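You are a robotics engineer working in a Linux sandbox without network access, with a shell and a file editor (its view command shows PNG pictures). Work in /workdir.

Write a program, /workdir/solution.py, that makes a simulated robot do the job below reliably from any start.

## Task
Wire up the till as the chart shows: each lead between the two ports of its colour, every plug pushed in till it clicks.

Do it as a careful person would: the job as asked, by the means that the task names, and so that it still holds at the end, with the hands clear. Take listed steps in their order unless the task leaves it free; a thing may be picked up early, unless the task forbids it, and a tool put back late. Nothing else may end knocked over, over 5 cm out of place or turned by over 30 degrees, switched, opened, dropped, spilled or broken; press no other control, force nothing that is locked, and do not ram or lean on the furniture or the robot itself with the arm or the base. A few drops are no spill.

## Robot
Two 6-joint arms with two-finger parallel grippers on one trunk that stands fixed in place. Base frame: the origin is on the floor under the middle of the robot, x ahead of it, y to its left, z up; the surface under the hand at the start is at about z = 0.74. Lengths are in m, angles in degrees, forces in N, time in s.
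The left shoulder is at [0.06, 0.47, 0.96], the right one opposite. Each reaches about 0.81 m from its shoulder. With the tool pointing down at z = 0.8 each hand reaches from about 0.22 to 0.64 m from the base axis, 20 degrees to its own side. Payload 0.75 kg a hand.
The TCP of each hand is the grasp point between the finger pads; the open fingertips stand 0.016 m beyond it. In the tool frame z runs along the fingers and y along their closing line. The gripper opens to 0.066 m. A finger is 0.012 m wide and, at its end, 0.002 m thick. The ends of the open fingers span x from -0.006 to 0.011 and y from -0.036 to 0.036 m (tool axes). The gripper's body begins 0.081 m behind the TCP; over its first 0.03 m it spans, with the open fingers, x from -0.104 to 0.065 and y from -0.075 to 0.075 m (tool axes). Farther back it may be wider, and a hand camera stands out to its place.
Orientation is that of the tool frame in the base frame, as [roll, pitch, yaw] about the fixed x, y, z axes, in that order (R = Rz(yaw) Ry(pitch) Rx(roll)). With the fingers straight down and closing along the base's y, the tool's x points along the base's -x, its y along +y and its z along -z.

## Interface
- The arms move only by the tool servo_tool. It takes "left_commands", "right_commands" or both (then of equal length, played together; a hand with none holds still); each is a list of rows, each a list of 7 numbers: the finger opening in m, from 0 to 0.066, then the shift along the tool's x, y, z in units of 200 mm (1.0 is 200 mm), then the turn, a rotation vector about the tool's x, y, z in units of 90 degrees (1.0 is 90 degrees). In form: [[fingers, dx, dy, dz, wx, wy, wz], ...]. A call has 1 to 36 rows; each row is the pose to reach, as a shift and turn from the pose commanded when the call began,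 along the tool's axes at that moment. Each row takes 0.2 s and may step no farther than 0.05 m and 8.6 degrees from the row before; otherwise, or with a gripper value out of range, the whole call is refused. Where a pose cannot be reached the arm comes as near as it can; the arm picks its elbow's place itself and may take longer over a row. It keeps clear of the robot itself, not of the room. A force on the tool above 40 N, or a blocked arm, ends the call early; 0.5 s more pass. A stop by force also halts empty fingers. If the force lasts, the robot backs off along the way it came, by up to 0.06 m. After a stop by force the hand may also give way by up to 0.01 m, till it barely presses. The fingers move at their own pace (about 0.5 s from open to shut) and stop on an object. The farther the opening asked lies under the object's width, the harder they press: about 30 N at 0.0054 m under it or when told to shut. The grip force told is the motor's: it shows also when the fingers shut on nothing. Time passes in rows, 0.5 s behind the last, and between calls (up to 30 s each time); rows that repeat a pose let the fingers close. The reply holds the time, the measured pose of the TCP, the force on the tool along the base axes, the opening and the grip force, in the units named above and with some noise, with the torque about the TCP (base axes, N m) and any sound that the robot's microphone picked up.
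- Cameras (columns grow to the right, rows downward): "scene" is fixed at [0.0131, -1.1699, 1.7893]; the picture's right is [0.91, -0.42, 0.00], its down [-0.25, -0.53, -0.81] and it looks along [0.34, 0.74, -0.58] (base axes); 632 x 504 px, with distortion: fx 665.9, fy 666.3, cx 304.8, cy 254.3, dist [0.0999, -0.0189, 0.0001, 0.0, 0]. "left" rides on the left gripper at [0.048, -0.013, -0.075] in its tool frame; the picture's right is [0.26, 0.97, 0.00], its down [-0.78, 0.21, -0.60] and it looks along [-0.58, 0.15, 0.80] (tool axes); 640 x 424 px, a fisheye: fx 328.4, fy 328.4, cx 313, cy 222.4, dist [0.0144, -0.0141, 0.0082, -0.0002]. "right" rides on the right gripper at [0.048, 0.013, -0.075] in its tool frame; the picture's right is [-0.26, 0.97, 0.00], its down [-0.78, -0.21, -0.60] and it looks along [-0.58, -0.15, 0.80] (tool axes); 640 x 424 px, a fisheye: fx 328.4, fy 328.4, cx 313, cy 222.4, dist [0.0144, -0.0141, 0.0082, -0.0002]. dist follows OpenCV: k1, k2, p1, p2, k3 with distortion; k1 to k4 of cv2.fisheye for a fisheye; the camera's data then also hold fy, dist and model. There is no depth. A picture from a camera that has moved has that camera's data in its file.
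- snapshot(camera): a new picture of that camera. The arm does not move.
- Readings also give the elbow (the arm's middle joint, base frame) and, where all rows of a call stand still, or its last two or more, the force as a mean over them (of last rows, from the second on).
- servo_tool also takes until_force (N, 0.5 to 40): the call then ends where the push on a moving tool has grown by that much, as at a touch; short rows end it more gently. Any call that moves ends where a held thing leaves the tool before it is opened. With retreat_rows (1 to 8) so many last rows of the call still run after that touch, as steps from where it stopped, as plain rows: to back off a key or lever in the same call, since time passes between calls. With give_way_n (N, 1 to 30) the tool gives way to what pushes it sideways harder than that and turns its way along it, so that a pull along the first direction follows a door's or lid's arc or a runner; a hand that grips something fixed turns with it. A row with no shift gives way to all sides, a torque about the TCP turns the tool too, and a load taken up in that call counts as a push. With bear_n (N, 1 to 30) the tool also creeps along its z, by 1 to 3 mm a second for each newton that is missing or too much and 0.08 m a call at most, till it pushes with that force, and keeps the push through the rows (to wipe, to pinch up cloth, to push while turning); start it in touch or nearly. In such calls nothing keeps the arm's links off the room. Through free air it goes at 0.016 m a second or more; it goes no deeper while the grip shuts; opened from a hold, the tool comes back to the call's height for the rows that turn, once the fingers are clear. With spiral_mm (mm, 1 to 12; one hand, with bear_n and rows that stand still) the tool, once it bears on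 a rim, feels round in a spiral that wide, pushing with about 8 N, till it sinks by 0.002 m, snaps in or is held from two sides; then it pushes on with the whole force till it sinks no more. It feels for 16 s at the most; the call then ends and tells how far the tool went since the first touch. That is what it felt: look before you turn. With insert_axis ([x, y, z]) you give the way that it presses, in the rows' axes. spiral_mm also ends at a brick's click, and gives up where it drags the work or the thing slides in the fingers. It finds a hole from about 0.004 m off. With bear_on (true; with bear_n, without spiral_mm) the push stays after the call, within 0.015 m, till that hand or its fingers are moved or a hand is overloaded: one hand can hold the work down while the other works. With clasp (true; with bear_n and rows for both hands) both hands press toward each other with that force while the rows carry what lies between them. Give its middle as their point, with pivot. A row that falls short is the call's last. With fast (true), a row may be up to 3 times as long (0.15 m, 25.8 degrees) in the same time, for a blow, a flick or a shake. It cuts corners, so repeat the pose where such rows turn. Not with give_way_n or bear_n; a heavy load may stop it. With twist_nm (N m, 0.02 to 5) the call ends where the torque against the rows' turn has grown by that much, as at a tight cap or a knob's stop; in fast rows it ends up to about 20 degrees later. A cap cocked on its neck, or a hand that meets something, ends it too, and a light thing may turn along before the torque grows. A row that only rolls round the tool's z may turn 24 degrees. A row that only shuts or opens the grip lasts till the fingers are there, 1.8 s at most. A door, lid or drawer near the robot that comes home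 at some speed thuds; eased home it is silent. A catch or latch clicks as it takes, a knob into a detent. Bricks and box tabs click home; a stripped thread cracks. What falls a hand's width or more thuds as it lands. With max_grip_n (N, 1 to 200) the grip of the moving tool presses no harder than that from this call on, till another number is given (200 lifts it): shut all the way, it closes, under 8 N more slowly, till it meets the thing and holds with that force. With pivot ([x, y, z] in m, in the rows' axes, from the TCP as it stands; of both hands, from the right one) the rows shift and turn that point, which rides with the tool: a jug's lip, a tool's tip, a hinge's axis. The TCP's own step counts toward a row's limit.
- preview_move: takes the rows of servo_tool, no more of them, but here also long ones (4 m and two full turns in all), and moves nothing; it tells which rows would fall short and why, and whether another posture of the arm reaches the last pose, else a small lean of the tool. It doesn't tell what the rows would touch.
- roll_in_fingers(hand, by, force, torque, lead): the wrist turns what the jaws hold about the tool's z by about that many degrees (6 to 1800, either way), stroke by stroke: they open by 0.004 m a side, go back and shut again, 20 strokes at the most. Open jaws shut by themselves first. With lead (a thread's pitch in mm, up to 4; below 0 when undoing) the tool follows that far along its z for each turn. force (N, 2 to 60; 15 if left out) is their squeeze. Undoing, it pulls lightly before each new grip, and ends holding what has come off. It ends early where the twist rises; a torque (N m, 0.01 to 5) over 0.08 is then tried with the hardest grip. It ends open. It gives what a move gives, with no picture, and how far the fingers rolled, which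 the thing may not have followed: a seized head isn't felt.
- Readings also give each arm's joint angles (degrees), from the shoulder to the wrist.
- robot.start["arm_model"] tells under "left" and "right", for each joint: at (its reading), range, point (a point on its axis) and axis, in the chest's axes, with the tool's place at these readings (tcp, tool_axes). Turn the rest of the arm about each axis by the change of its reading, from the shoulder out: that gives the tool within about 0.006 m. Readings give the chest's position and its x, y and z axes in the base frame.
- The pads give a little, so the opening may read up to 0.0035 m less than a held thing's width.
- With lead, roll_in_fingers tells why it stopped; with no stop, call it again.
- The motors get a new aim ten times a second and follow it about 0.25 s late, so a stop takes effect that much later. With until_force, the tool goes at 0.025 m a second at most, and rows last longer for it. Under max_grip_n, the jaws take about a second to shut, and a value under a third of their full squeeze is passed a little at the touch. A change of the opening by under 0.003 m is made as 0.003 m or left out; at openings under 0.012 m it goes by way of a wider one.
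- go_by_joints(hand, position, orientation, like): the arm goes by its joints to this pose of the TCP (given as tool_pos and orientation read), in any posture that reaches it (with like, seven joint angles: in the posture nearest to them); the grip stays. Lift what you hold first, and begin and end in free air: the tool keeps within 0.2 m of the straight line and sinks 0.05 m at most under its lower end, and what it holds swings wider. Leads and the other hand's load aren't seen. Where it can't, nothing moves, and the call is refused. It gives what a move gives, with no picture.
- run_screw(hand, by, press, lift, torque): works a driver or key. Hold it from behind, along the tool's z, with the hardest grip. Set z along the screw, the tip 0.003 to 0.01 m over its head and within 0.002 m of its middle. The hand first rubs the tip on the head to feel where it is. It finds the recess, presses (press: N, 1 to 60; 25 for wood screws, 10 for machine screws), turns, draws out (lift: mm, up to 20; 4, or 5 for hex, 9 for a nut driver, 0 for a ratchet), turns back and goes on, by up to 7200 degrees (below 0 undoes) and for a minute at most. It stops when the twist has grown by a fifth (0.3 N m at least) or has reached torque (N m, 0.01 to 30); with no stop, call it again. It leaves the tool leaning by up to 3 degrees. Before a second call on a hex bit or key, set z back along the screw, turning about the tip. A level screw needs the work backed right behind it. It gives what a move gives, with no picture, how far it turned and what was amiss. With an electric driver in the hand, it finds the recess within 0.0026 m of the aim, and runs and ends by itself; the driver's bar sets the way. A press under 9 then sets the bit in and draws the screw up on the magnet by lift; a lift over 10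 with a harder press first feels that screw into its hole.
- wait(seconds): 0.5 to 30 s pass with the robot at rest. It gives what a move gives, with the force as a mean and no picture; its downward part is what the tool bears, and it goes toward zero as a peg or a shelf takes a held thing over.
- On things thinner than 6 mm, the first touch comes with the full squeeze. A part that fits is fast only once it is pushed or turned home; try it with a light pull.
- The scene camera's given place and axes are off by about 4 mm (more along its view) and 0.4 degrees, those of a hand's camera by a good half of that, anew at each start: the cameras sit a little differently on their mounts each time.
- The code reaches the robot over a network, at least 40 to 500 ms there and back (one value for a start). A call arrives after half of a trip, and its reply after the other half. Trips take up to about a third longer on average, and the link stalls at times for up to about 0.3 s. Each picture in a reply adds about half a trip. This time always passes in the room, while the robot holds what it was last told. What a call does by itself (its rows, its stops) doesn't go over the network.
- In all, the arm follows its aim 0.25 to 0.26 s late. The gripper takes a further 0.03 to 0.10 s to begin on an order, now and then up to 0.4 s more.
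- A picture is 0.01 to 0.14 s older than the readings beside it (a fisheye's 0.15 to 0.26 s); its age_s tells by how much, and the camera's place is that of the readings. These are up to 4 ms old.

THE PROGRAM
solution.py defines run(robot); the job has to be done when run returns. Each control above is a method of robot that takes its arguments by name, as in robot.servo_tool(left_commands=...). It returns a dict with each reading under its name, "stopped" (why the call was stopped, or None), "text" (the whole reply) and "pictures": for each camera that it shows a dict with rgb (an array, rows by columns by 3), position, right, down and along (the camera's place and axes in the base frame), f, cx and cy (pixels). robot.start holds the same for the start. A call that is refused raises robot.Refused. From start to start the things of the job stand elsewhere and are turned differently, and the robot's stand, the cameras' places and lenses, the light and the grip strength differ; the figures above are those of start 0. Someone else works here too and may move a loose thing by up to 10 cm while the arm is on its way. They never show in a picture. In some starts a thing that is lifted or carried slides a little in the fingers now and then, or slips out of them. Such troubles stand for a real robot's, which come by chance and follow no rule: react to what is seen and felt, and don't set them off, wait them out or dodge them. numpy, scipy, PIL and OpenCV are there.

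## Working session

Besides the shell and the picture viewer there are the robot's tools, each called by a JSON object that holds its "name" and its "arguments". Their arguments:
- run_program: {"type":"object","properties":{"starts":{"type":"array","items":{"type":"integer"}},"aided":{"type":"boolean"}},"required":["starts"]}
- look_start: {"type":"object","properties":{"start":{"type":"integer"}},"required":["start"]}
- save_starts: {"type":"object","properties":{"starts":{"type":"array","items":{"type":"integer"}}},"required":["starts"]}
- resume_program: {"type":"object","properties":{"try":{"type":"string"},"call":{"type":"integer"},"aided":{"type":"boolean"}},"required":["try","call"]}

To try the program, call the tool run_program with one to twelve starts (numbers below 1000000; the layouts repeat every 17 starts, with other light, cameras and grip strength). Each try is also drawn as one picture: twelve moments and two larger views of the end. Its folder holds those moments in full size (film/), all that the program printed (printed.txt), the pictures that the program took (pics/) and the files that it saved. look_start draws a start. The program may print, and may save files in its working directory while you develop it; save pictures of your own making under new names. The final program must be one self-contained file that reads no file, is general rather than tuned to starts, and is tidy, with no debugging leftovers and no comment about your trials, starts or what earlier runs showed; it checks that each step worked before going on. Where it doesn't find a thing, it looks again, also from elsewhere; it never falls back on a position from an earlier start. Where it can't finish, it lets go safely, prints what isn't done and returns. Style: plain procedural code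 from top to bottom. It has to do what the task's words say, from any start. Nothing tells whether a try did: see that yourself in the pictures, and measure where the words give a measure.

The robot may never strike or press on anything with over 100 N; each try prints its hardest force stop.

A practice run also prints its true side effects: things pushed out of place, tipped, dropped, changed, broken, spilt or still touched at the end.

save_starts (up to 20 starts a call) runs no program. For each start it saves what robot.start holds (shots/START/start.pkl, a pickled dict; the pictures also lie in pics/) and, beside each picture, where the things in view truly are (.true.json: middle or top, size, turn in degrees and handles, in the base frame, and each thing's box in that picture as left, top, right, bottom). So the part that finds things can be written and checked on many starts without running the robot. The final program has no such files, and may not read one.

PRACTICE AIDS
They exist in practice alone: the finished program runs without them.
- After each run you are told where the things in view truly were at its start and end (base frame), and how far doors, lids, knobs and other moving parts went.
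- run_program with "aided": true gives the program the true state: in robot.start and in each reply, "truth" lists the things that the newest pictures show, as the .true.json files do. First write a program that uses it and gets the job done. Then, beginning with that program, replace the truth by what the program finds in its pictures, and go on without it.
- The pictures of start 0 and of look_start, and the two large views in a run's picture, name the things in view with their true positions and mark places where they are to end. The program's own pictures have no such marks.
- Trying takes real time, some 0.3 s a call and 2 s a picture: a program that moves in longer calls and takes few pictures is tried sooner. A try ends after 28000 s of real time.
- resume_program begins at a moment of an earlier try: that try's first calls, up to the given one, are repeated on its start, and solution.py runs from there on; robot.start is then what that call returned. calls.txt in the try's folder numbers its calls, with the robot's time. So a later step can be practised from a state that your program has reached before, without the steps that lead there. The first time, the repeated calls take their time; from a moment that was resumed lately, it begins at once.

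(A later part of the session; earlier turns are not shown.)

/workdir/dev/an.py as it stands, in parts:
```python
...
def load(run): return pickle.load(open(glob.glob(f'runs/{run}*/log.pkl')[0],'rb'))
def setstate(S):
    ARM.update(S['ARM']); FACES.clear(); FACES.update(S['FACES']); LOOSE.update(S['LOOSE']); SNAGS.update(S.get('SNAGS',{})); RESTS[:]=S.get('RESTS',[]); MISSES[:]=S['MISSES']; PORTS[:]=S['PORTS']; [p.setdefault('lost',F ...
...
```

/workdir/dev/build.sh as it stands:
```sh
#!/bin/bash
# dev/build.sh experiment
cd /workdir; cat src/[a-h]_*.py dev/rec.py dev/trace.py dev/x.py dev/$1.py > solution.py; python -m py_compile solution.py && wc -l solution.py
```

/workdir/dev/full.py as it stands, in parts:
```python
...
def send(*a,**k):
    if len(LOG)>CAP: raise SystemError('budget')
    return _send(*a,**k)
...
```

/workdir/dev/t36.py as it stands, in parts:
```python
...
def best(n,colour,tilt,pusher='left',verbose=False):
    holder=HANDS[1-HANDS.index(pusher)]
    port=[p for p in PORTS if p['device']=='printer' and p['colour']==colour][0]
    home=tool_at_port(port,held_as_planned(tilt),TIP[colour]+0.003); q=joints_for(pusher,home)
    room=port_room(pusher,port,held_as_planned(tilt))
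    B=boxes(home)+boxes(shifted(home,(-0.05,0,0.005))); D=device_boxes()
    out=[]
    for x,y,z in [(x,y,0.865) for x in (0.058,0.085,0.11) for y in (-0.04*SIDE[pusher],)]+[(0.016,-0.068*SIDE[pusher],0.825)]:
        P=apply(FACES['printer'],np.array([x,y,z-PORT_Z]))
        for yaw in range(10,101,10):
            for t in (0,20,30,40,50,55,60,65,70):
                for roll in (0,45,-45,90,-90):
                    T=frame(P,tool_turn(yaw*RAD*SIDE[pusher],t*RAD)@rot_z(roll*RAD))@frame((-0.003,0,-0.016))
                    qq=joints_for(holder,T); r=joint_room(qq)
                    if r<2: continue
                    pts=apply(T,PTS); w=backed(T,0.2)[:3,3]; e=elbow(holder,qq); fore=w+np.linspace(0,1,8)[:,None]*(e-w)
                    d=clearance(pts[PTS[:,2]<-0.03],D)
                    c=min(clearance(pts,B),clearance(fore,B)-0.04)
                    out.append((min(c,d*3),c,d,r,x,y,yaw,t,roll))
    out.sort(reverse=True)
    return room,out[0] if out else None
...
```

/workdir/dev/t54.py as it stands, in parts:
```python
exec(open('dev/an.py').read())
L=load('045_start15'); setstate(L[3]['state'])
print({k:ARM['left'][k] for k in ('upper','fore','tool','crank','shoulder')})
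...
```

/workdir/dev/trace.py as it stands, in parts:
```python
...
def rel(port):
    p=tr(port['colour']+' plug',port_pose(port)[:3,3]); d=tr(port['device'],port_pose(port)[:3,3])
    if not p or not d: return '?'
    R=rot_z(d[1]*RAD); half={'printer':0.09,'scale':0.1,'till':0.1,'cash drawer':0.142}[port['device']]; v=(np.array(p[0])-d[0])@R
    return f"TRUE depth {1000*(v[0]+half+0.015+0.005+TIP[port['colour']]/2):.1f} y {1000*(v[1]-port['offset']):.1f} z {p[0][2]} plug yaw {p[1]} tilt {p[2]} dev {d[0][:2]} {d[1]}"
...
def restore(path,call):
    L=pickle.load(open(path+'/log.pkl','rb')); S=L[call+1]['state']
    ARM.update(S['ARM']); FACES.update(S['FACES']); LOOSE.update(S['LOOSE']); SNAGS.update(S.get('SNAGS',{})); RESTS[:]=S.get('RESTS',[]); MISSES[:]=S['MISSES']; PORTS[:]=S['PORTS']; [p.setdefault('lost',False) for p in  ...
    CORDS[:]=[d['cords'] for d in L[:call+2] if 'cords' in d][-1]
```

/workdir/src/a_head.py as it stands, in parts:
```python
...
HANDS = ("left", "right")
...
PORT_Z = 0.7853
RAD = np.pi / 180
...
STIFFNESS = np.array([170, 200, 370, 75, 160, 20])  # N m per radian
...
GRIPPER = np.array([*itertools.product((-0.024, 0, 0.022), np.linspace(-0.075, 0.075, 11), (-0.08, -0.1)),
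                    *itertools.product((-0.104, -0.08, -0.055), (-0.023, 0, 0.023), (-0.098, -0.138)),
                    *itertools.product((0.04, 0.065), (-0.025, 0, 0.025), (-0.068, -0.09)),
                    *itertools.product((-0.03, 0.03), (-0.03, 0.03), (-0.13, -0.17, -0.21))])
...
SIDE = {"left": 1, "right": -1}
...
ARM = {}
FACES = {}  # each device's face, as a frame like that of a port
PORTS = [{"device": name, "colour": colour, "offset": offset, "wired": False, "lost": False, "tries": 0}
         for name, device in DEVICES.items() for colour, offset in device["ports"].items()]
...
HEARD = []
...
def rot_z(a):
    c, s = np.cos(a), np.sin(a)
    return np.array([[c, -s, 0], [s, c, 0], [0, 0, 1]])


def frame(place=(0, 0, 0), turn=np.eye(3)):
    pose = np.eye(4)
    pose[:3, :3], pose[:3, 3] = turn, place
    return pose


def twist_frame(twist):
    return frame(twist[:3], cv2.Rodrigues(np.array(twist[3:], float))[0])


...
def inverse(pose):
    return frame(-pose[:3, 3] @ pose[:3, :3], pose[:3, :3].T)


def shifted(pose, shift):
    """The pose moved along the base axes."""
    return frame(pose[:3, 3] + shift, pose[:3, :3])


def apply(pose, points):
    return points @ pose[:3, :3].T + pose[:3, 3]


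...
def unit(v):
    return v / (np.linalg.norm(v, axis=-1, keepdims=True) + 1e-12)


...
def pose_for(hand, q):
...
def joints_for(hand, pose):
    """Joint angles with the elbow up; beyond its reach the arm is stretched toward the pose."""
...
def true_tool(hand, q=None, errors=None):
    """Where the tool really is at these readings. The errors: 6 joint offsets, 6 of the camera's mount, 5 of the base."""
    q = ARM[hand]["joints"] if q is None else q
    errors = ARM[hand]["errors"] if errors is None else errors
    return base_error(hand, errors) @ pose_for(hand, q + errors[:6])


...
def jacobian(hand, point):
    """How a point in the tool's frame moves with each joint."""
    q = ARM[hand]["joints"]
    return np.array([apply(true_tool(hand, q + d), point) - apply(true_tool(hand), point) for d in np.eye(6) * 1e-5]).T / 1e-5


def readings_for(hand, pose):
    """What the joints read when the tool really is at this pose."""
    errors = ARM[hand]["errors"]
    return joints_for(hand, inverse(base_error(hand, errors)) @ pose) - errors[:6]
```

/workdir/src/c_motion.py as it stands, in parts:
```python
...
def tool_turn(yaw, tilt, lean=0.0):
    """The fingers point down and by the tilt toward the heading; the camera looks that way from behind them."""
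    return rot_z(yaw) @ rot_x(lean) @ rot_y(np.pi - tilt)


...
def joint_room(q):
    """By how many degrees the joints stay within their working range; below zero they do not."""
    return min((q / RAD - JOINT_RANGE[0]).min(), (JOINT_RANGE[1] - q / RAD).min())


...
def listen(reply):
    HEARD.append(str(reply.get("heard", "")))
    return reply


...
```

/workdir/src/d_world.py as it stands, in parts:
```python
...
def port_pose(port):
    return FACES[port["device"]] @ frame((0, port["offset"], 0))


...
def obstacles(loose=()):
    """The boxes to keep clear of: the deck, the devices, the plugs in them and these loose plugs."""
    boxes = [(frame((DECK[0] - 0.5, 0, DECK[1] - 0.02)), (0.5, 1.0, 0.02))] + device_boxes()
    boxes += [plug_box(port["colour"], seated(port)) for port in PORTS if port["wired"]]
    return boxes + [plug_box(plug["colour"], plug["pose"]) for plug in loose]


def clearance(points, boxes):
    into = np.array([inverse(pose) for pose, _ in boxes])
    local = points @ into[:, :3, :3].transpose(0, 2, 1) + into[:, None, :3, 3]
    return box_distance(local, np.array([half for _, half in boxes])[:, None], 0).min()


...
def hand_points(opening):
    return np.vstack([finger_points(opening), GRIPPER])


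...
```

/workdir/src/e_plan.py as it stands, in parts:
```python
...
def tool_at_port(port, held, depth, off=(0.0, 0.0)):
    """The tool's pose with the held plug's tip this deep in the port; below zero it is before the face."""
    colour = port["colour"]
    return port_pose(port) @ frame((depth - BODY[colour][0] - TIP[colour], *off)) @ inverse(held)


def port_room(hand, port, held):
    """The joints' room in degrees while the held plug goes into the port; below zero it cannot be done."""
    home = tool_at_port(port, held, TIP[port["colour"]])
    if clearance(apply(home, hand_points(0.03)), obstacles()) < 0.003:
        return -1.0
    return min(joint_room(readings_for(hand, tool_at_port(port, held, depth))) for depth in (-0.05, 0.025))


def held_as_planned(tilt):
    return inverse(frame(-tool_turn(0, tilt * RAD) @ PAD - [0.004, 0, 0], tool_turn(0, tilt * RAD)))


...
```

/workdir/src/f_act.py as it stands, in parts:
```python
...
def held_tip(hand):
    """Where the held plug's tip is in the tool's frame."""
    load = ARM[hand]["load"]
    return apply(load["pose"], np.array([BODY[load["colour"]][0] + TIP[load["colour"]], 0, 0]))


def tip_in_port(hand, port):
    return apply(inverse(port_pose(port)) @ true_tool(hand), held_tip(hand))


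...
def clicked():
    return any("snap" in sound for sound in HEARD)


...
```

```bash
cd /workdir; grep -h -A8 "def twisted" dev/*.py runs/035_start3/solution.py | head -24; for r in 035 036 037 038 039 040 041 042 043; do echo "=== $r"; grep -E "VARIANT|TRUE|CLICK" runs/${r}_start3/printed.txt | cut -c1-190; done; grep -E "^P|start" runs/040_start3/printed.txt | cut -c1-150
```

```text
def twisted(hand, pose, angle):
    """The tool's pose turned about the line from the wrist to the held plug's tip: the big joints and the tip stay."""
    wrist = frame((0, 0, -ARM[hand]["tool"]))
    return pose @ wrist @ twist_frame(np.r_[0, 0, 0, angle * unit(held_tip(hand) - wrist[:3, 3])]) @ inverse(wrist)


def clicked():
    return any("snap" in sound for sound in HEARD)

=== 035
VARIANT amp=2.5,push=[3,5,5,5,7,7,7,7,9,9,9,9,11,11]
          TRUE depth 1.5 y 1.0 z 0.786 plug yaw 0.0 tilt 88 dev [0.563, 0.084] 0.0
          TRUE depth 3.5 y 0.0 z 0.786 plug yaw 0.0 tilt 89 dev [0.563, 0.084] 0.0
          TRUE depth 4.5 y 0.0 z 0.785 plug yaw 0.0 tilt 89 dev [0.563, 0.084] 0.0
          TRUE depth 5.5 y -1.0 z 0.785 plug yaw 0.0 tilt 89 dev [0.563, 0.084] 0.0
          TRUE depth 4.6 y 0.9 z 0.785 plug yaw -1.0 tilt 89 dev [0.564, 0.083] 1.0
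          TRUE depth 5.6 y 0.9 z 0.785 plug yaw -1.0 tilt 89 dev [0.564, 0.083] 1.0
          TRUE depth 5.6 y 0.9 z 0.785 plug yaw -1.0 tilt 90 dev [0.566, 0.083] 1.0
=== 036
VARIANT amp=5,push=[3,3,3,3,5,5,5,5,5,5,7,7,7,7]
          TRUE depth 3.5 y 1.0 z 0.785 plug yaw 1.0 tilt 89 dev [0.562, 0.084] 0.0
          TRUE depth 3.5 y 1.0 z 0.785 plug yaw 0.0 tilt 90 dev [0.563, 0.084] 0.0
          TRUE depth 4.5 y 0.0 z 0.784 plug yaw 0.0 tilt 92 dev [0.563, 0.084] 0.0
          TRUE depth 5.5 y 0.0 z 0.784 plug yaw 0.0 tilt 93 dev [0.563, 0.084] 0.0
          TRUE depth 6.5 y 0.0 z 0.784 plug yaw -1.0 tilt 94 dev [0.563, 0.084] 0.0
          TRUE depth 7.5 y 0.0 z 0.783 plug yaw 0.0 tilt 95 dev [0.564, 0.084] 0.0
          TRUE depth 8.5 y 0.0 z 0.784 plug yaw 0.0 tilt 93 dev [0.564, 0.084] 0.0
CLICK
=== 037
VARIANT amp=8,push=[3,3,3,3,5,5,5,5,5,5,7,7,7,7],pat=[0.5,1,0,-1,-0.5,0]*5
          TRUE depth 3.5 y 0.0 z 0.785 plug yaw 0.0 tilt 90 dev [0.562, 0.085] 0.0
          TRUE depth 3.5 y 1.0 z 0.783 plug yaw 0.0 tilt 94 dev [0.563, 0.084] 0.0
          TRUE depth 4.5 y 1.0 z 0.783 plug yaw 0.0 tilt 94 dev [0.563, 0.084] 0.0
          TRUE depth 5.5 y 0.0 z 0.783 plug yaw 0.0 tilt 94 dev [0.564, 0.084] 0.0
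=== 038
VARIANT amp=3.8,push=[3,5,5,5,5,5,6,6,6,6,7,7,7,7,7,7],pat=[1,1,-1,-1]*8
          TRUE depth 3.5 y 0.0 z 0.786 plug yaw 0.0 tilt 89 dev [0.563, 0.084] 0.0
          TRUE depth 4.5 y 0.0 z 0.785 plug yaw 0.0 tilt 89 dev [0.563, 0.084] 0.0
          TRUE depth 3.6 y 0.9 z 0.785 plug yaw 0.0 tilt 90 dev [0.564, 0.084] 1.0
          TRUE depth 5.6 y -0.1 z 0.785 plug yaw -1.0 tilt 91 dev [0.564, 0.083] 1.0
          TRUE depth 5.6 y -0.1 z 0.784 plug yaw -1.0 tilt 91 dev [0.565, 0.083] 1.0
=== 039
VARIANT amp=3.95,push=[3,5,5,5,5,5,6,6,6,6,7,7,7,7,7,7],pat=[1,-1]*16
          TRUE depth 2.5 y 0.0 z 0.786 plug yaw 0.0 tilt 89 dev [0.563, 0.084] 0.0
          TRUE depth 4.5 y 0.0 z 0.785 plug yaw 0.0 tilt 89 dev [0.563, 0.084] 0.0
          TRUE depth 5.5 y -1.0 z 0.785 plug yaw 0.0 tilt 90 dev [0.563, 0.084] 0.0
          TRUE depth 4.6 y 0.9 z 0.785 plug yaw 0.0 tilt 91 dev [0.564, 0.084] 1.0
          TRUE depth 4.6 y 0.9 z 0.784 plug yaw -1.0 tilt 91 dev [0.564, 0.083] 1.0
=== 040
VARIANT amp=4,kind='j6',push=[3,5,5,5,5,5,6,6,6,6,7,7,7,7,7,7],pat=[0.99,0.99,-0.99,-0.99]*8
          TRUE depth 3.5 y 0.0 z 0.785 plug yaw 0.0 tilt 89 dev [0.563, 0.084] 0.0
          TRUE depth 5.5 y 0.0 z 0.784 plug yaw -1.0 tilt 91 dev [0.563, 0.084] 0.0
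          TRUE depth 5.5 y 0.0 z 0.784 plug yaw -1.0 tilt 93 dev [0.564, 0.084] 0.0
          TRUE depth 6.6 y 1.9 z 0.784 plug yaw 0.0 tilt 93 dev [0.565, 0.084] 1.0
          TRUE depth 7.5 y 0.0 z 0.784 plug yaw -1.0 tilt 93 dev [0.565, 0.084] 0.0
CLICK
=== 041
VARIANT amp=10,kind='z',push=[3,5,5,5,5,5,6,6,6,7,7,7],pat=[1,1,1,-1,-1,-1]*5
          TRUE depth 3.5 y 0.0 z 0.782 plug yaw 0.0 tilt 96 dev [0.563, 0.084] 0.0
          TRUE depth 3.5 y 0.0 z 0.781 plug yaw -1.0 tilt 100 dev [0.564, 0.085] 0.0
          TRUE depth 3.5 y 0.0 z 0.781 plug yaw -1.0 tilt 100 dev [0.565, 0.085] 0.0
          TRUE depth 2.8 y 2.9 z 0.78 plug yaw -2.0 tilt 101 dev [0.57, 0.085] 2.0
=== 042
VARIANT amp=5.5,kind='j6',push=[3,5,5,5,5,5,6,6,6,6,7,7,7,7,7,7],pat=[0.4,1,-0.4,-1]*8
          TRUE depth 3.5 y 0.0 z 0.785 plug yaw 0.0 tilt 90 dev [0.563, 0.084] 0.0
          TRUE depth 4.5 y 0.0 z 0.784 plug yaw 0.0 tilt 92 dev [0.563, 0.084] 0.0
          TRUE depth 6.5 y 0.0 z 0.784 plug yaw -1.0 tilt 93 dev [0.564, 0.084] 0.0
          TRUE depth 7.5 y 0.0 z 0.784 plug yaw -1.0 tilt 93 dev [0.564, 0.084] 0.0
CLICK
=== 043
VARIANT amp=9,kind='y',push=[3,5,5,5,5,5,6,6,6,7,7,7],pat=[1,1,1,-1,-1,-1]*5
          TRUE depth 2.8 y 1.9 z 0.78 plug yaw -3.0 tilt 101 dev [0.566, 0.083] 2.0
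          TRUE depth 0.1 y 15.8 z 0.78 plug yaw -1.0 tilt 105 dev [0.576, 0.081] 5.0
start [1.8 0.5 0.2] dq [ 0.03 -0.8   0.73 -0.11 -0.39  0.14] F [-12.  16.   3.] 0.016
P3 [3.9 0.5 0.2] dq [ 0.34 -0.3   0.    0.27  0.22  0.14] F [-6.  6.  2.] 0.016
P5 [5.1 0.1 0. ] dq [ 0.75 -0.13 -0.17  0.54  0.61  0.55] F [-13.  11.   3.] 0.016
P5 [ 6.1  0.  -0.2] dq [ 0.75 -0.18 -0.02  0.58  0.38  0.92] F [-5. -1.  6.] 0.016
P5 [ 7.4 -1.3 -0.7] dq [ 0.78  0.02 -0.31  0.65  0.37  0.6 ] F [-11.   8.   4.] 0.016
P5 [ 7.8 -1.7 -1.1] dq [ 0.85 -0.04 -0.11  0.63  0.19  0.54] F [-7.  2.  2.] 0.016
P5 [ 7.9 -1.3 -1.8] dq [ 0.82 -0.07  0.05  0.69  0.14  0.15] F [-11.   6.   2.] 0.016
P6 [ 8.2 -1.  -2. ] dq [ 0.97  0.11 -0.17  0.74  0.43  0.34] F [-11.   7.   1.] 0.016
P6 [ 8.8 -0.8 -2.6] dq [ 0.98  0.14 -0.05  0.59  0.23  0.67] F [-10.   7.   1.] 0.016
P6 [10.  -1.1 -2.6] dq [ 0.89  0.21 -0.25  0.75  0.36 -0.46] F [-14.  11.  -2.] 0.016
P6 [10.9 -0.7 -3. ] dq [ 0.92  0.24 -0.22  0.73  0.33  0.79] F [-2. -7.  2.] 0.016
P7 [12.7 -1.6 -2.6] dq [ 1.05  0.34 -0.31  0.68  0.22  0.13] F [-10.   4.   2.] 0.016
P7 [13.4 -1.2 -2.5] dq [ 1.1   0.25 -0.23  0.85  0.41  0.52] F [-6. -2.  3.] 0.016
P7 [14.6 -0.5 -1.9] dq [ 1.03  0.18 -0.22  0.88  0.46  0.69] F [-6.  0.  2.] 0.016
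```

```bash
cd /workdir; cat > dev/e26.py <<'EOF'
def pop():
    L=open('/workdir/dev/queue.txt').read().strip().split('\n'); open('/workdir/dev/queue.txt','w').write('\n'.join(L[1:])+'\n'); print('VARIANT',L[0]); return eval('dict('+L[0]+')')
def main(robot):
    V=pop(); restore('/workdir/runs/'+V.get('run','045_start16'),V.get('call',442)); hand=V.get('hand','left'); port=[p for p in PORTS if (p['device'],p['colour'])==V.get('port',('printer','blue'))][0]; a=ARM[hand]
    HEARD.clear(); axes=port_pose(port)[:3,:3]; inward=axes[:,0]
    def row(tag):
        F=np.linalg.solve(jacobian(hand,held_tip(hand))[:,:3].T,(STIFFNESS*(joints_for(hand,a['aim'])-a['joints']))[:3])@axes
        listen(robot.snapshot(camera=hand))
        print(tag,(tip_in_port(hand,port)*1000).round(1),'Fs',F.round(0),rel(port).replace('TRUE ','').replace('plug ',''))
    row('start')
    depth=tip_in_port(hand,port)[0]; moved=0; push=0
    for k,target in enumerate(V['push']):
        more=target-push; push=target
        step = readings_for(hand, shifted(true_tool(hand), inward * moved)) - a["joints"]
        aim = pose_for(hand, joints_for(hand, a["aim"]) + step + more * inward @ jacobian(hand, held_tip(hand)) / STIFFNESS)
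        A=V.get('amp',5.5)*RAD; pat=V.get('pat',[0.4,1,-0.4,-1]*8)
        send(robot,hand,[aim@frame(turn=rot_z(A*x)) for x in pat]+[aim]*2)
        moved = max(0, tip_in_port(hand, port)[0] - depth); depth+=moved
        row(f'P{push}')
        if clicked(): print('CLICK'); break
        if depth>0.025: break
EOF
echo "push=[0,0,1,1,1,2,2,2,2,3,3,3,3,4,4,4,4,5,5,5]" > dev/queue.txt; dev/build.sh e26
```

```text
1664 solution.py
```

{"name": "resume_program", "arguments": {"try": "045_start16", "call": 442, "aided": true}}

```text
start 16: the program ran to its end; ended at 1168 s after 41 calls; force stops 0; side effects: till blue lead a is still touched; picture: runs/046_start16/film.png
truly, at the start (base frame, m): yellow lead middle [0.497, 0.332, 0.743]; yellow plug middle [0.452, 0.193, 0.746], turned 171.0 degrees; yellow plug middle [0.499, 0.185, 0.746], turned 171.0 degrees; red lead middle [0.375, 0.198, 0.743]; red plug middle [0.309, 0.068, 0.746], turned 163.0 degrees; red plug middle [0.355, 0.054, 0.746], turned 163.0 degrees; blue lead middle [0.286, -0.168, 0.743]; blue plug middle [0.32, -0.027, 0.746], turned -23.0 degrees; blue plug middle [0.364, -0.046, 0.746], turned -23.0 degrees; green lead middle [0.457, -0.207, 0.743]; green plug middle [0.425, -0.066, 0.746], turned 3.0 degrees; green plug middle [0.473, -0.063, 0.746], turned 3.0 degrees; till computer middle [0.61, -0.089, 0.868], turned -92.0 degrees; receipt printer middle [0.632, 0.141, 0.807], turned -87.0 degrees; cash drawer middle [0.653, 0.378, 0.785], turned -86.0 degrees; counter scale middle [0.618, -0.345, 0.788], turned -91.0 degrees
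truly, at the end (base frame, m): yellow lead middle [0.482, 0.297, 0.754]; yellow plug middle [0.524, 0.178, 0.785], turned -79.0 degrees; yellow plug middle [0.504, 0.261, 0.786], turned -79.0 degrees; red lead middle [0.402, 0.183, 0.751]; red plug middle [0.531, 0.129, 0.785], turned -83.0 degrees; red plug middle [0.355, 0.053, 0.746], turned 157.0 degrees; blue lead middle [0.377, 0.043, 0.759]; blue plug middle [0.533, 0.08, 0.784], turned -85.0 degrees; blue plug middle [0.495, -0.016, 0.784], turned -90.0 degrees; green lead middle [0.37, -0.234, 0.759]; green plug middle [0.502, -0.287, 0.784], turned -94.0 degrees; green plug middle [0.491, -0.157, 0.784], turned -88.0 degrees; receipt printer middle [0.635, 0.144, 0.807], turned -82.0 degrees; till computer middle [0.61, -0.089, 0.868], turned -92.0 degrees; cash drawer middle [0.646, 0.368, 0.785], turned -82.0 degrees; counter scale middle [0.618, -0.345, 0.788], turned -91.0 degrees
VARIANT push=[0,0,1,1,1,2,2,2,2,3,3,3,3,4,4,4,4,5,5,5]
start [ 1.8 -0.6 -0.2] Fs [ 2. -0. -3.] depth 0.6 y -1.3 z 0.786 yaw 5.0 tilt 89 dev [0.624, 0.14] 5.0
P0 [ 3.3 -0.4 -0.2] Fs [-10.  11.   3.] depth 0.7 y 0.6 z 0.785 yaw 6.0 tilt 89 dev [0.624, 0.14] 6.0
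P0 [ 4.4 -0.8 -0.5] Fs [-13.  14.   4.] depth 1.6 y -0.5 z 0.785 yaw 6.0 tilt 89 dev [0.624, 0.14] 6.0
P1 [ 5.9 -1.5 -0.8] Fs [-20.  22.   9.] depth 3.6 y -0.7 z 0.785 yaw 6.0 tilt 90 dev [0.624, 0.14] 6.0
P1 [ 6.5 -1.7 -0.9] Fs [-15.  17.   6.] depth 4.7 y 0.2 z 0.785 yaw 6.0 tilt 90 dev [0.624, 0.139] 6.0
P1 [ 6.6 -1.3 -1.8] Fs [-13.  15.   6.] depth 4.6 y -0.8 z 0.784 yaw 6.0 tilt 91 dev [0.624, 0.14] 6.0
P2 [ 7.5 -1.8 -2.2] Fs [-19.  21.   9.] depth 3.7 y 1.1 z 0.784 yaw 6.0 tilt 92 dev [0.625, 0.14] 7.0
P2 [ 7.9 -1.1 -2.8] Fs [-13.  16.   7.] depth 4.6 y -0.8 z 0.784 yaw 6.0 tilt 93 dev [0.625, 0.14] 6.0
P2 [ 8.  -1.4 -3.3] Fs [-14.  17.   7.] depth 3.7 y 1.1 z 0.783 yaw 6.0 tilt 94 dev [0.625, 0.14] 7.0
P2 [ 8.2 -1.3 -3.6] Fs [-18.  21.   9.] depth 3.7 y 1.1 z 0.783 yaw 6.0 tilt 94 dev [0.625, 0.14] 7.0
P3 [ 8.9 -1.2 -4.1] Fs [-16.  19.   9.] depth 3.6 y -0.7 z 0.783 yaw 6.0 tilt 95 dev [0.626, 0.14] 6.0
P3 [10.1 -1.2 -3.9] Fs [-17.  20.  10.] depth 3.7 y 1.1 z 0.783 yaw 5.0 tilt 94 dev [0.626, 0.14] 7.0
P3 [11.1 -1.3 -3.8] Fs [-16.  20.   9.] depth 3.6 y 0.1 z 0.784 yaw 5.0 tilt 93 dev [0.627, 0.141] 7.0
P3 [12.2 -1.5 -3.7] Fs [-21.  24.  11.] depth 3.6 y 0.1 z 0.784 yaw 5.0 tilt 93 dev [0.628, 0.141] 7.0
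P4 [13.7 -1.6 -3.7] Fs [-15.  19.   9.] depth 3.6 y 0.1 z 0.784 yaw 5.0 tilt 93 dev [0.629, 0.141] 7.0
P4 [14.6 -1.2 -4. ] Fs [-18.  22.  10.] depth 3.6 y 0.1 z 0.784 yaw 5.0 tilt 93 dev [0.63, 0.142] 7.0
P4 [15.7 -0.7 -4.1] Fs [-23.  27.  13.] depth 3.7 y 1.9 z 0.784 yaw 5.0 tilt 93 dev [0.63, 0.142] 8.0
P4 [17.1 -1.5 -4.1] Fs [-28.  31.  15.] depth 3.7 y 1.9 z 0.784 yaw 5.0 tilt 93 dev [0.631, 0.142] 8.0
P5 [18.9 -0.3 -4. ] Fs [-21.  25.  12.] depth 3.7 y 1.9 z 0.784 yaw 5.0 tilt 93 dev [0.633, 0.143] 8.0
P5 [20.7 -0.5 -3.8] Fs [-18.  22.  10.] depth 4.6 y 0.8 z 0.784 yaw 5.0 tilt 93 dev [0.634, 0.144] 8.0
P5 [22.2 -0.3 -3.8] Fs [-21.  25.  12.] depth 4.6 y 0.8 z 0.784 yaw 5.0 tilt 92 dev [0.635, 0.144] 8.0
```

```bash
cd /workdir; cat dev/lib.py | head -14; cat > dev/t55.py <<'EOF'
exec(open('dev/an.py').read())
import json,time
from scipy.spatial.distance import cdist
L=load('045_start15'); setstate(L[3]['state'])
DEV={0:((.582,.152,-90),(.619,-.083,-90)),1:((.58,-.01,-90),(.602,-.231,-88)),2:((.512,.083,-95),(.54,-.14,-90)),3:((.562,.084,-90),(.599,-.146,-88)),4:((.626,.045,-91),(.608,-.189,-89)),
6:((.619,.083,-93),(.645,-.144,-91)),8:((.616,.09,-87),(.579,-.139,-93)),10:((.606,-.07,-93),(.59,-.29,-90)),11:((.63,.14,-90),(.602,-.087,-90)),13:((.635,.039,-89),(.631,-.183,-89)),16:((.636,.141,-85),(.61,-.089,-92))}
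def choose_hold(hand,face,other):
    boxes,points=obstacles(),hand_points(0.004); best=(-1,None)
    body=GRIPPER
    for x,y,az,pitch,roll in itertools.product((0.05,0.08,0.11),(0.045,0.015,-0.015),range(0,91,10),(15,22,30,40,50,65,80),range(-90,91,30)):
        turn=tool_turn(-SIDE[hand]*az*RAD,(90-pitch)*RAD)@rot_z(roll*RAD)
        spot=apply(face,np.array([x,y*SIDE[hand],0.865-PORT_Z]))
        pose=frame(spot-0.016*turn[:,2],turn)
        room=min(joint_room(readings_for(hand,shifted(pose,(0,0,dz)))) for dz in (0.04,-0.03))
        if room<0: continue
        c=clearance(apply(pose,body),boxes)
        if c<best[0] : continue
        d=cdist(apply(pose,points),other).min()
        m=min(c,d-0.02,0.005*room+0.01)
        if m>best[0]: best=(m,f'x{x} y{y} az{az} p{pitch} r{roll} room {room:.0f} c {c*1000:.0f} d {d*1000:.0f}')
    return best
for s,(p,t) in DEV.items():
    FACES.clear()
    for n,(x,y,a),h in (('printer',p,0.09),('till',t,0.1)): FACES[n]=frame((x,y,PORT_Z),rot_z((a+90)*RAD))@frame((-h,0,0))
    FACES['cash drawer']=FACES['printer']@frame((0,0.23,0)); FACES['scale']=FACES['till']@frame((0,-0.25,0))
    for port in PORTS[1:4]:
        for hand in HANDS:
            tilt=max((25,35,45),key=lambda t:min(port_room(hand,port,held_as_planned(t)),5))
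            if port_room(hand,port,held_as_planned(tilt))<0: continue
            other=apply(tool_at_port(port,held_as_planned(tilt),0.006),hand_points(0.016))
            b=choose_hold(HANDS[1-HANDS.index(hand)],FACES['printer'],other)
            print(s,port['colour'],hand,tilt,f'{b[0]*1000:.0f}',b[1],flush=True)
EOF
time python dev/t55.py
```

```text
import pickle, time, json, glob, sys
for _f in sorted(glob.glob('/workdir/src/[a-h]_*.py')): exec(compile(open(_f).read(),_f,'exec'))
np.set_printoptions(precision=4,suppress=True,linewidth=200)
def draw(view,rgb,plugs=(),ports=()):
    im=np.ascontiguousarray(rgb[:,:,::-1])
    for p in plugs:
        loc=inverse(view['camera'])@p['pose']
        for part in plug_points(p['colour']):
            cv2.polylines(im,[cv2.convexHull(np.int32(to_pixels(view['lens'],apply(loc,part))*8))],True,(255,255,0) if p.get('on_side') else (255,0,255),1,cv2.LINE_AA,3)
    for T in ports:
        P=np.array([[0,a*PLATE[0],b*PLATE[1]] for a,b in((1,1),(1,-1),(-1,-1),(-1,1))])
        cv2.polylines(im,[np.int32(to_pixels(view['lens'],apply(inverse(view['camera'])@T,P))*8)],True,(255,255,255),1,cv2.LINE_AA,3)
    return im
def sheet(ims,name='out/a.png',c=3):
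0 yellow left 25 31 x0.05 y0.045 az60 p30 r-90 room 4 c 32 d 66
0 red left 25 24 x0.05 y0.045 az70 p30 r-90 room 3 c 26 d 44
0 blue left 25 -9 x0.08 y0.045 az60 p22 r30 room 1 c 13 d 11
1 yellow left 25 38 x0.05 y0.045 az60 p40 r-60 room 10 c 43 d 58
1 yellow right 45 39 x0.11 y0.045 az80 p40 r-90 room 6 c 39 d 66
1 red left 35 24 x0.05 y0.045 az70 p40 r-60 room 17 c 33 d 44
1 red right 25 39 x0.11 y0.045 az80 p40 r-90 room 6 c 39 d 60
1 blue right 25 60 x0.08 y0.045 az80 p50 r-90 room 11 c 60 d 84
2 yellow left 25 48 x0.05 y0.045 az60 p50 r-90 room 15 c 48 d 71
2 red left 25 25 x0.05 y0.045 az80 p30 r30 room 19 c 25 d 49
2 blue left 25 9 x0.05 y0.045 az90 p22 r-30 room 15 c 11 d 29
2 blue right 25 67 x0.11 y0.045 az90 p65 r0 room 22 c 76 d 87
3 yellow left 25 48 x0.05 y0.045 az70 p40 r-60 room 17 c 48 d 68
3 red left 25 25 x0.05 y0.045 az80 p30 r-30 room 13 c 25 d 47
3 blue left 25 4 x0.08 y0.045 az80 p30 r-60 room 8 c 4 d 31
3 blue right 45 78 x0.11 y0.045 az80 p65 r30 room 15 c 78 d 99
4 yellow left 25 18 x0.05 y0.045 az40 p40 r30 room 4 c 18 d 38
4 red left 25 5 x0.05 y0.045 az60 p30 r-60 room 9 c 15 d 25
4 blue left 45 0 x0.11 y0.045 az30 p30 r90 room 3 c 0 d 26
4 blue right 45 60 x0.05 y0.045 az70 p50 r-90 room 19 c 60 d 82
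6 yellow left 25 49 x0.05 y0.045 az60 p40 r-90 room 10 c 49 d 70
6 red left 25 25 x0.08 y0.045 az60 p30 r-60 room 6 c 30 d 45
6 blue left 25 8 x0.08 y0.045 az70 p22 r-60 room 1 c 9 d 28
8 yellow left 25 7 x0.05 y0.045 az40 p40 r-90 room 11 c 16 d 27
8 red left 25 -1 x0.05 y0.045 az60 p30 r-60 room 8 c -1 d 21
8 blue left 25 -12 x0.05 y0.045 az50 p40 r-30 room 11 c 2 d 8
10 yellow left 45 30 x0.11 y0.045 az0 p50 r90 room 16 c 30 d 50
10 yellow right 35 10 x0.11 y0.045 az60 p30 r-60 room 3 c 17 d 30
10 red right 25 24 x0.08 y0.045 az70 p40 r60 room 3 c 39 d 44
10 blue right 25 41 x0.05 y0.045 az70 p40 r60 room 11 c 41 d 63
11 yellow left 25 11 x0.05 y0.045 az50 p30 r-90 room 0 c 16 d 45
11 red left 25 -1 x0.05 y0.045 az50 p30 r-90 room 0 c 16 d 19
11 blue left 25 -14 x0.05 y0.045 az50 p30 r-90 room 0 c 16 d 6
13 yellow left 25 30 x0.05 y0.045 az50 p40 r-90 room 8 c 30 d 50
13 red left 35 14 x0.05 y0.045 az60 p40 r-60 room 13 c 19 d 34
13 blue right 45 60 x0.05 y0.045 az70 p50 r-90 room 17 c 60 d 84
16 yellow left 25 -1000 None
16 red left 25 -1000 None
16 blue left 25 -1000 None
real	0m25.719s
user	0m25.740s
sys	0m0.088s
```

```bash
cd /workdir; python - <<'EOF'
s=open('dev/t55.py').read()
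s=s.replace("for x,y,az,pitch,roll in itertools.product((0.05,0.08,0.11),(0.045,0.015,-0.015),range(0,91,10),(15,22,30,40,50,65,80),range(-90,91,30)):",
"for (x,y,z),az,pitch,roll in itertools.product(((0.05,0.045,0.865),(0.1,0.045,0.865),(0.017,0.066,0.825),(0.06,0.074,0.825)),range(0,101,10),(15,22,30,36,42,50,65,80),range(-180,180,20)):")
s=s.replace("0.865-PORT_Z","z-PORT_Z").replace("for port in PORTS[1:4]:","for port in PORTS[2:4]:").replace("for hand in HANDS:\n            tilt=max((25,35,45),key=lambda t:min(port_room(hand,port,held_as_planned(t)),5))","for hand,tilt in (('left',25),('left',40)):\n            if s not in (0,6,8,11,16): continue")
s=s.replace("c=clearance(apply(pose,body),boxes)","c=min(clearance(apply(pose,body),boxes),0.02+clearance(apply(pose,points),boxes))")
open('dev/t56.py','w').write(s)
EOF
time python dev/t56.py
```

```text
0 red left 25 17 x0.06 y0.074 az60 p42 r-120 room 3 c 17 d 41
0 red left 40 18 x0.06 y0.074 az60 p42 r-60 room 3 c 18 d 40
0 blue left 25 -0 x0.06 y0.074 az70 p36 r40 room 1 c 7 d 20
0 blue left 40 12 x0.06 y0.074 az70 p36 r120 room 1 c 12 d 33
6 red left 25 18 x0.06 y0.074 az70 p42 r-60 room 4 c 18 d 41
6 red left 40 19 x0.06 y0.074 az60 p50 r-180 room 5 c 19 d 42
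6 blue left 25 5 x0.05 y0.045 az80 p15 r40 room 0 c 5 d 25
6 blue left 40 15 x0.05 y0.045 az80 p22 r-140 room 2 c 15 d 37
8 red left 25 5 x0.017 y0.066 az70 p36 r-140 room 11 c 6 d 25
8 red left 40 11 x0.017 y0.066 az60 p50 r-100 room 11 c 15 d 31
8 blue left 25 -9 x0.017 y0.066 az80 p36 r-60 room 7 c -3 d 11
8 blue left 40 -3 x0.017 y0.066 az80 p36 r-60 room 7 c -3 d 21
11 red left 25 6 x0.017 y0.066 az70 p36 r-140 room 1 c 6 d 27
11 red left 40 12 x0.017 y0.066 az60 p42 r-100 room 2 c 12 d 33
11 blue left 25 -11 x0.017 y0.066 az70 p30 r-60 room 2 c -4 d 9
11 blue left 40 -7 x0.017 y0.066 az70 p36 r-80 room 1 c -3 d 13
16 red left 25 -2 x0.017 y0.066 az60 p30 r-60 room 4 c -2 d 20
16 red left 40 10 x0.017 y0.066 az60 p42 r-100 room 0 c 12 d 30
16 blue left 25 -15 x0.017 y0.066 az60 p42 r40 room 0 c 6 d 5
16 blue left 40 -12 x0.017 y0.066 az60 p42 r-100 room 0 c 12 d 8
real	0m20.170s
user	0m20.309s
sys	0m0.056s
```

```bash
cd /workdir; cat > dev/e26.py <<'EOF'
def pop():
    L=open('/workdir/dev/queue.txt').read().strip().split('\n'); open('/workdir/dev/queue.txt','w').write('\n'.join(L[1:])+'\n'); print('VARIANT',L[0]); return eval('dict('+L[0]+')')
def main(robot):
    V=pop(); restore('/workdir/runs/'+V.get('run','045_start16'),V.get('call',442)); hand=V.get('hand','left'); port=[p for p in PORTS if (p['device'],p['colour'])==V.get('port',('printer','blue'))][0]; a=ARM[hand]
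    HEARD.clear(); axes=port_pose(port)[:3,:3]; inward=axes[:,0]
    def row(tag):
        listen(robot.snapshot(camera=hand)); r=rel(port).split()
        print(tag,*(tip_in_port(hand,port)*1000).round(1),'| d',r[2],'yaw',r[9],'tilt',r[11],r[13][3:-1],r[15])
    first=tip_in_port(hand,port); depth=first[0]; moved=0; push=0; lat=0
    for k,target in enumerate(V['push']):
        more=target-push; push=target
        off=(tip_in_port(hand,port)-[0,*V.get('aim',(0,0))])[1:]; back=-np.array(V.get('fb',(0,0)))*(off-np.clip(off,-0.0005,0.0005))
        dl=V.get('lat',0)*(k==2)
        step = readings_for(hand, shifted(true_tool(hand), axes@[moved,*back])) - a["joints"]
        aim = pose_for(hand, joints_for(hand, a["aim"]) + step + (axes@[more,dl,0]) @ jacobian(hand, held_tip(hand)) / STIFFNESS)
        A=V.get('amp',5.5)*RAD; pat=V.get('pat',[0.4,1,-0.4,-1]*8); b=V.get('bias',0)*RAD
        J=inward@jacobian(hand,held_tip(hand))/STIFFNESS; q=joints_for(hand,aim); kind=V.get('kind','j6')
        if kind=='j6': rows=[pose_for(hand,q+V.get('mod',0)*x*J)@frame(turn=rot_z(A*x+b)) for x in pat]
        else:
            P=inverse(true_tool(hand))@frame(apply(true_tool(hand),held_tip(hand)),axes)@frame((-0.003,0,0)); R={'yaw':rot_z,'pitch':rot_y,'roll':rot_x}[kind]
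            rows=[aim@P@frame(turn=R(A*x))@inverse(P) for x in pat]
        send(robot,hand,rows+[aim]*2)
        moved = max(0, tip_in_port(hand, port)[0] - depth); depth+=moved
        if k%2 or clicked(): row(f'P{push}')
        if clicked(): print('CLICK'); break
        if depth>0.025: break
EOF
cat > dev/queue.txt <<'EOF'
push=[0,1,2,2,2,2,2,2,3,3,3,3,3,3,4,4,4,4,5,5],fb=(0.5,0.8)
push=[0,1,2,2,2,2,2,2,3,3,3,3,3,3,4,4,4,4,5,5],fb=(0,0.8),amp=9,pat=[0.5,1,0.2,-0.5,-1,-0.2]*5
push=[0,1,2,2,2,2,2,2,3,3,3,3,3,3,4,4,4,4,5,5],fb=(0,0.8),kind='roll',amp=5
EOF
dev/build.sh e26
```

```text
1669 solution.py
```

{"name": "resume_program", "arguments": {"try": "045_start16", "call": 442, "aided": true}}

```text
start 16: the program ran to its end; ended at 1164 s after 30 calls; force stops 0; side effects: till blue lead a is still touched; picture: runs/047_start16/film.png
truly, at the start (base frame, m): yellow lead middle [0.497, 0.332, 0.743]; yellow plug middle [0.452, 0.193, 0.746], turned 171.0 degrees; yellow plug middle [0.499, 0.185, 0.746], turned 171.0 degrees; red lead middle [0.375, 0.198, 0.743]; red plug middle [0.309, 0.068, 0.746], turned 163.0 degrees; red plug middle [0.355, 0.054, 0.746], turned 163.0 degrees; blue lead middle [0.286, -0.168, 0.743]; blue plug middle [0.32, -0.027, 0.746], turned -23.0 degrees; blue plug middle [0.364, -0.046, 0.746], turned -23.0 degrees; green lead middle [0.457, -0.207, 0.743]; green plug middle [0.425, -0.066, 0.746], turned 3.0 degrees; green plug middle [0.473, -0.063, 0.746], turned 3.0 degrees; till computer middle [0.61, -0.089, 0.868], turned -92.0 degrees; receipt printer middle [0.632, 0.141, 0.807], turned -87.0 degrees; cash drawer middle [0.653, 0.378, 0.785], turned -86.0 degrees; counter scale middle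 [0.618, -0.345, 0.788], turned -91.0 degrees
truly, at the end (base frame, m): yellow lead middle [0.482, 0.297, 0.755]; yellow plug middle [0.523, 0.176, 0.785], turned -79.0 degrees; yellow plug middle [0.504, 0.261, 0.786], turned -79.0 degrees; red lead middle [0.401, 0.184, 0.751]; red plug middle [0.529, 0.128, 0.785], turned -83.0 degrees; red plug middle [0.355, 0.053, 0.746], turned 159.0 degrees; blue lead middle [0.376, 0.042, 0.762]; blue plug middle [0.531, 0.078, 0.787], turned -85.0 degrees; blue plug middle [0.495, -0.016, 0.784], turned -90.0 degrees; green lead middle [0.37, -0.234, 0.759]; green plug middle [0.502, -0.287, 0.784], turned -94.0 degrees; green plug middle [0.491, -0.157, 0.784], turned -88.0 degrees; receipt printer middle [0.634, 0.143, 0.807], turned -82.0 degrees; till computer middle [0.61, -0.089, 0.868], turned -92.0 degrees; cash drawer middle [0.646, 0.368, 0.785], turned -82.0 degrees; counter scale middle [0.618, -0.345, 0.788], turned -91.0 degrees
VARIANT push=[0,1,2,2,2,2,2,2,3,3,3,3,3,3,4,4,4,4,5,5],fb=(0.5,0.8)
P1 4.8 -1.1 -0.8 | d 2.6 yaw 6.0 tilt 89 624 6.0
P2 6.9 -0.8 -1.0 | d 3.7 yaw 5.0 tilt 90 625 6.0
P2 7.9 -0.5 -0.9 | d 4.7 yaw 5.0 tilt 90 625 6.0
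P2 8.1 -0.0 -1.5 | d 4.6 yaw 6.0 tilt 91 625 6.0
P3 8.7 1.9 -2.7 | d 3.7 yaw 6.0 tilt 92 626 6.0
P3 9.1 2.1 -2.4 | d 4.8 yaw 5.0 tilt 92 626 6.0
P3 8.8 2.1 -1.8 | d 3.6 yaw 6.0 tilt 90 627 6.0
P4 11.5 0.1 1.4 | d 2.7 yaw 6.0 tilt 85 629 7.0
P4 14.7 -2.1 3.4 | d 1.6 yaw 5.0 tilt 82 632 8.0
P5 19.2 -2.1 1.7 | d 3.5 yaw 5.0 tilt 86 634 8.0
```

{"name": "resume_program", "arguments": {"try": "045_start16", "call": 442, "aided": true}}

```text
start 16: the program ran to its end; ended at 1156 s after 30 calls; force stops 0; side effects: till blue lead a is still touched; picture: runs/048_start16/film.png
truly, at the start (base frame, m): yellow lead middle [0.497, 0.332, 0.743]; yellow plug middle [0.452, 0.193, 0.746], turned 171.0 degrees; yellow plug middle [0.499, 0.185, 0.746], turned 171.0 degrees; red lead middle [0.375, 0.198, 0.743]; red plug middle [0.309, 0.068, 0.746], turned 163.0 degrees; red plug middle [0.355, 0.054, 0.746], turned 163.0 degrees; blue lead middle [0.286, -0.168, 0.743]; blue plug middle [0.32, -0.027, 0.746], turned -23.0 degrees; blue plug middle [0.364, -0.046, 0.746], turned -23.0 degrees; green lead middle [0.457, -0.207, 0.743]; green plug middle [0.425, -0.066, 0.746], turned 3.0 degrees; green plug middle [0.473, -0.063, 0.746], turned 3.0 degrees; till computer middle [0.61, -0.089, 0.868], turned -92.0 degrees; receipt printer middle [0.632, 0.141, 0.807], turned -87.0 degrees; cash drawer middle [0.653, 0.378, 0.785], turned -86.0 degrees; counter scale middle [0.618, -0.345, 0.788], turned -91.0 degrees
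truly, at the end (base frame, m): yellow lead middle [0.48, 0.297, 0.755]; yellow plug middle [0.517, 0.176, 0.785], turned -80.0 degrees; yellow plug middle [0.504, 0.261, 0.786], turned -79.0 degrees; red lead middle [0.397, 0.185, 0.751]; red plug middle [0.523, 0.127, 0.785], turned -83.0 degrees; red plug middle [0.355, 0.053, 0.746], turned 160.0 degrees; blue lead middle [0.374, 0.04, 0.759]; blue plug middle [0.529, 0.078, 0.784], turned -85.0 degrees; blue plug middle [0.495, -0.016, 0.784], turned -91.0 degrees; green lead middle [0.37, -0.234, 0.759]; green plug middle [0.502, -0.287, 0.784], turned -94.0 degrees; green plug middle [0.491, -0.157, 0.784], turned -88.0 degrees; receipt printer middle [0.628, 0.142, 0.807], turned -82.0 degrees; till computer middle [0.61, -0.089, 0.868], turned -92.0 degrees; cash drawer middle [0.646, 0.368, 0.785], turned -82.0 degrees; counter scale middle [0.618, -0.345, 0.788], turned -91.0 degrees
VARIANT push=[0,1,2,2,2,2,2,2,3,3,3,3,3,3,4,4,4,4,5,5],fb=(0,0.8),amp=9,pat=[0.5,1,0.2,-0.5,-1,-0.2]*5
P1 4.6 -1.2 -0.8 | d 2.6 yaw 5.0 tilt 89 624 6.0
P2 7.0 0.3 -2.6 | d 3.8 yaw 5.0 tilt 93 624 6.0
P2 7.4 1.6 -3.2 | d 3.8 yaw 5.0 tilt 93 624 6.0
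P2 7.1 3.5 -3.1 | d 3.7 yaw 6.0 tilt 93 624 5.0
P3 8.3 4.1 -1.0 | d 3.7 yaw 6.0 tilt 91 624 5.0
P3 8.8 3.7 0.3 | d 3.7 yaw 5.0 tilt 89 624 5.0
P3 11.6 3.0 2.7 | d 3.7 yaw 6.0 tilt 87 624 6.0
P4 16.3 1.1 4.0 | d 2.8 yaw 5.0 tilt 89 626 7.0
P4 21.1 -1.6 3.0 | d 4.6 yaw 5.0 tilt 93 627 8.0
   [29] !! stopped=None heard=snap []
P5 29.3 -1.7 3.1 | d 7.6 yaw 5.0 tilt 92 628 8.0
CLICK
```

{"name": "resume_program", "arguments": {"try": "045_start16", "call": 442, "aided": true}}

```text
start 16: the program ran to its end; ended at 1110 s after 19 calls; force stops 0; side effects: till blue lead a is still touched; picture: runs/049_start16/film.png
truly, at the start (base frame, m): yellow lead middle [0.497, 0.332, 0.743]; yellow plug middle [0.452, 0.193, 0.746], turned 171.0 degrees; yellow plug middle [0.499, 0.185, 0.746], turned 171.0 degrees; red lead middle [0.375, 0.198, 0.743]; red plug middle [0.309, 0.068, 0.746], turned 163.0 degrees; red plug middle [0.355, 0.054, 0.746], turned 163.0 degrees; blue lead middle [0.286, -0.168, 0.743]; blue plug middle [0.32, -0.027, 0.746], turned -23.0 degrees; blue plug middle [0.364, -0.046, 0.746], turned -23.0 degrees; green lead middle [0.457, -0.207, 0.743]; green plug middle [0.425, -0.066, 0.746], turned 3.0 degrees; green plug middle [0.473, -0.063, 0.746], turned 3.0 degrees; till computer middle [0.61, -0.089, 0.868], turned -92.0 degrees; receipt printer middle [0.632, 0.141, 0.807], turned -87.0 degrees; cash drawer middle [0.653, 0.378, 0.785], turned -86.0 degrees; counter scale middle [0.618, -0.345, 0.788], turned -91.0 degrees
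truly, at the end (base frame, m): yellow lead middle [0.481, 0.296, 0.759]; yellow plug middle [0.532, 0.164, 0.784], turned -79.0 degrees; yellow plug middle [0.504, 0.261, 0.785], turned -80.0 degrees; red lead middle [0.415, 0.172, 0.751]; red plug middle [0.542, 0.115, 0.785], turned -80.0 degrees; red plug middle [0.356, 0.051, 0.746], turned 149.0 degrees; blue lead middle [0.382, 0.056, 0.758]; blue plug middle [0.54, 0.085, 0.788], turned -84.0 degrees; blue plug middle [0.495, -0.015, 0.784], turned -93.0 degrees; green lead middle [0.37, -0.234, 0.759]; green plug middle [0.502, -0.287, 0.784], turned -94.0 degrees; green plug middle [0.491, -0.157, 0.784], turned -88.0 degrees; receipt printer middle [0.645, 0.138, 0.807], turned -77.0 degrees; till computer middle [0.61, -0.089, 0.868], turned -92.0 degrees; cash drawer middle [0.646, 0.368, 0.785], turned -82.0 degrees; counter scale middle [0.618, -0.345, 0.788], turned -91.0 degrees
VARIANT push=[0,1,2,2,2,2,2,2,3,3,3,3,3,3,4,4,4,4,5,5],fb=(0,0.8),kind='roll',amp=5
P1 4.3 3.1 -1.8 | d -0.8 yaw 6.0 tilt 99 626 7.0
P2 8.8 4.6 -0.2 | d 0.0 yaw 6.0 tilt 99 629 8.0
P2 12.5 4.3 -2.0 | d -0.3 yaw 6.0 tilt 99 632 10.0
P2 15.9 3.7 0.4 | d 0.3 yaw 6.0 tilt 99 635 11.0
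P3 20.4 4.4 0.5 | d 0.0 yaw 6.0 tilt 99 639 12.0
P3 24.8 3.8 1.2 | d -0.7 yaw 5.0 tilt 99 643 13.0
```

```bash
cd /workdir; python - <<'EOF'
s=open('dev/e26.py').read()
s=s.replace("        else:\n","        elif kind=='tw':\n            W=frame((0,0,-a['tool'])); rows=[aim@W@twist_frame(np.r_[0,0,0,A*x*unit(held_tip(hand)+[0,0,a['tool']]+[V.get('dx',0),0,0])])@inverse(W) for x in pat]\n        else:\n").replace("if k%2 or clicked()","if k%V.get('every',2)==V.get('every',2)-1 or clicked()").replace("depth>0.025","depth>0.03")
open('dev/e26.py','w').write(s)
EOF
cat > dev/queue.txt <<'EOF'
push=[3,5,5,5,5,5,5,5,5,5,5,5,5,5],amp=9,pat=[0.5,1,0.2,-0.5,-1,-0.2]*5,every=1
push=[3,5,5,5,5,5,5,5,5,5,5,5,5,5],amp=9,kind='tw',pat=[0.5,1,0.2,-0.5,-1,-0.2]*5,every=1
EOF
dev/build.sh e26
```

```text
1671 solution.py
```

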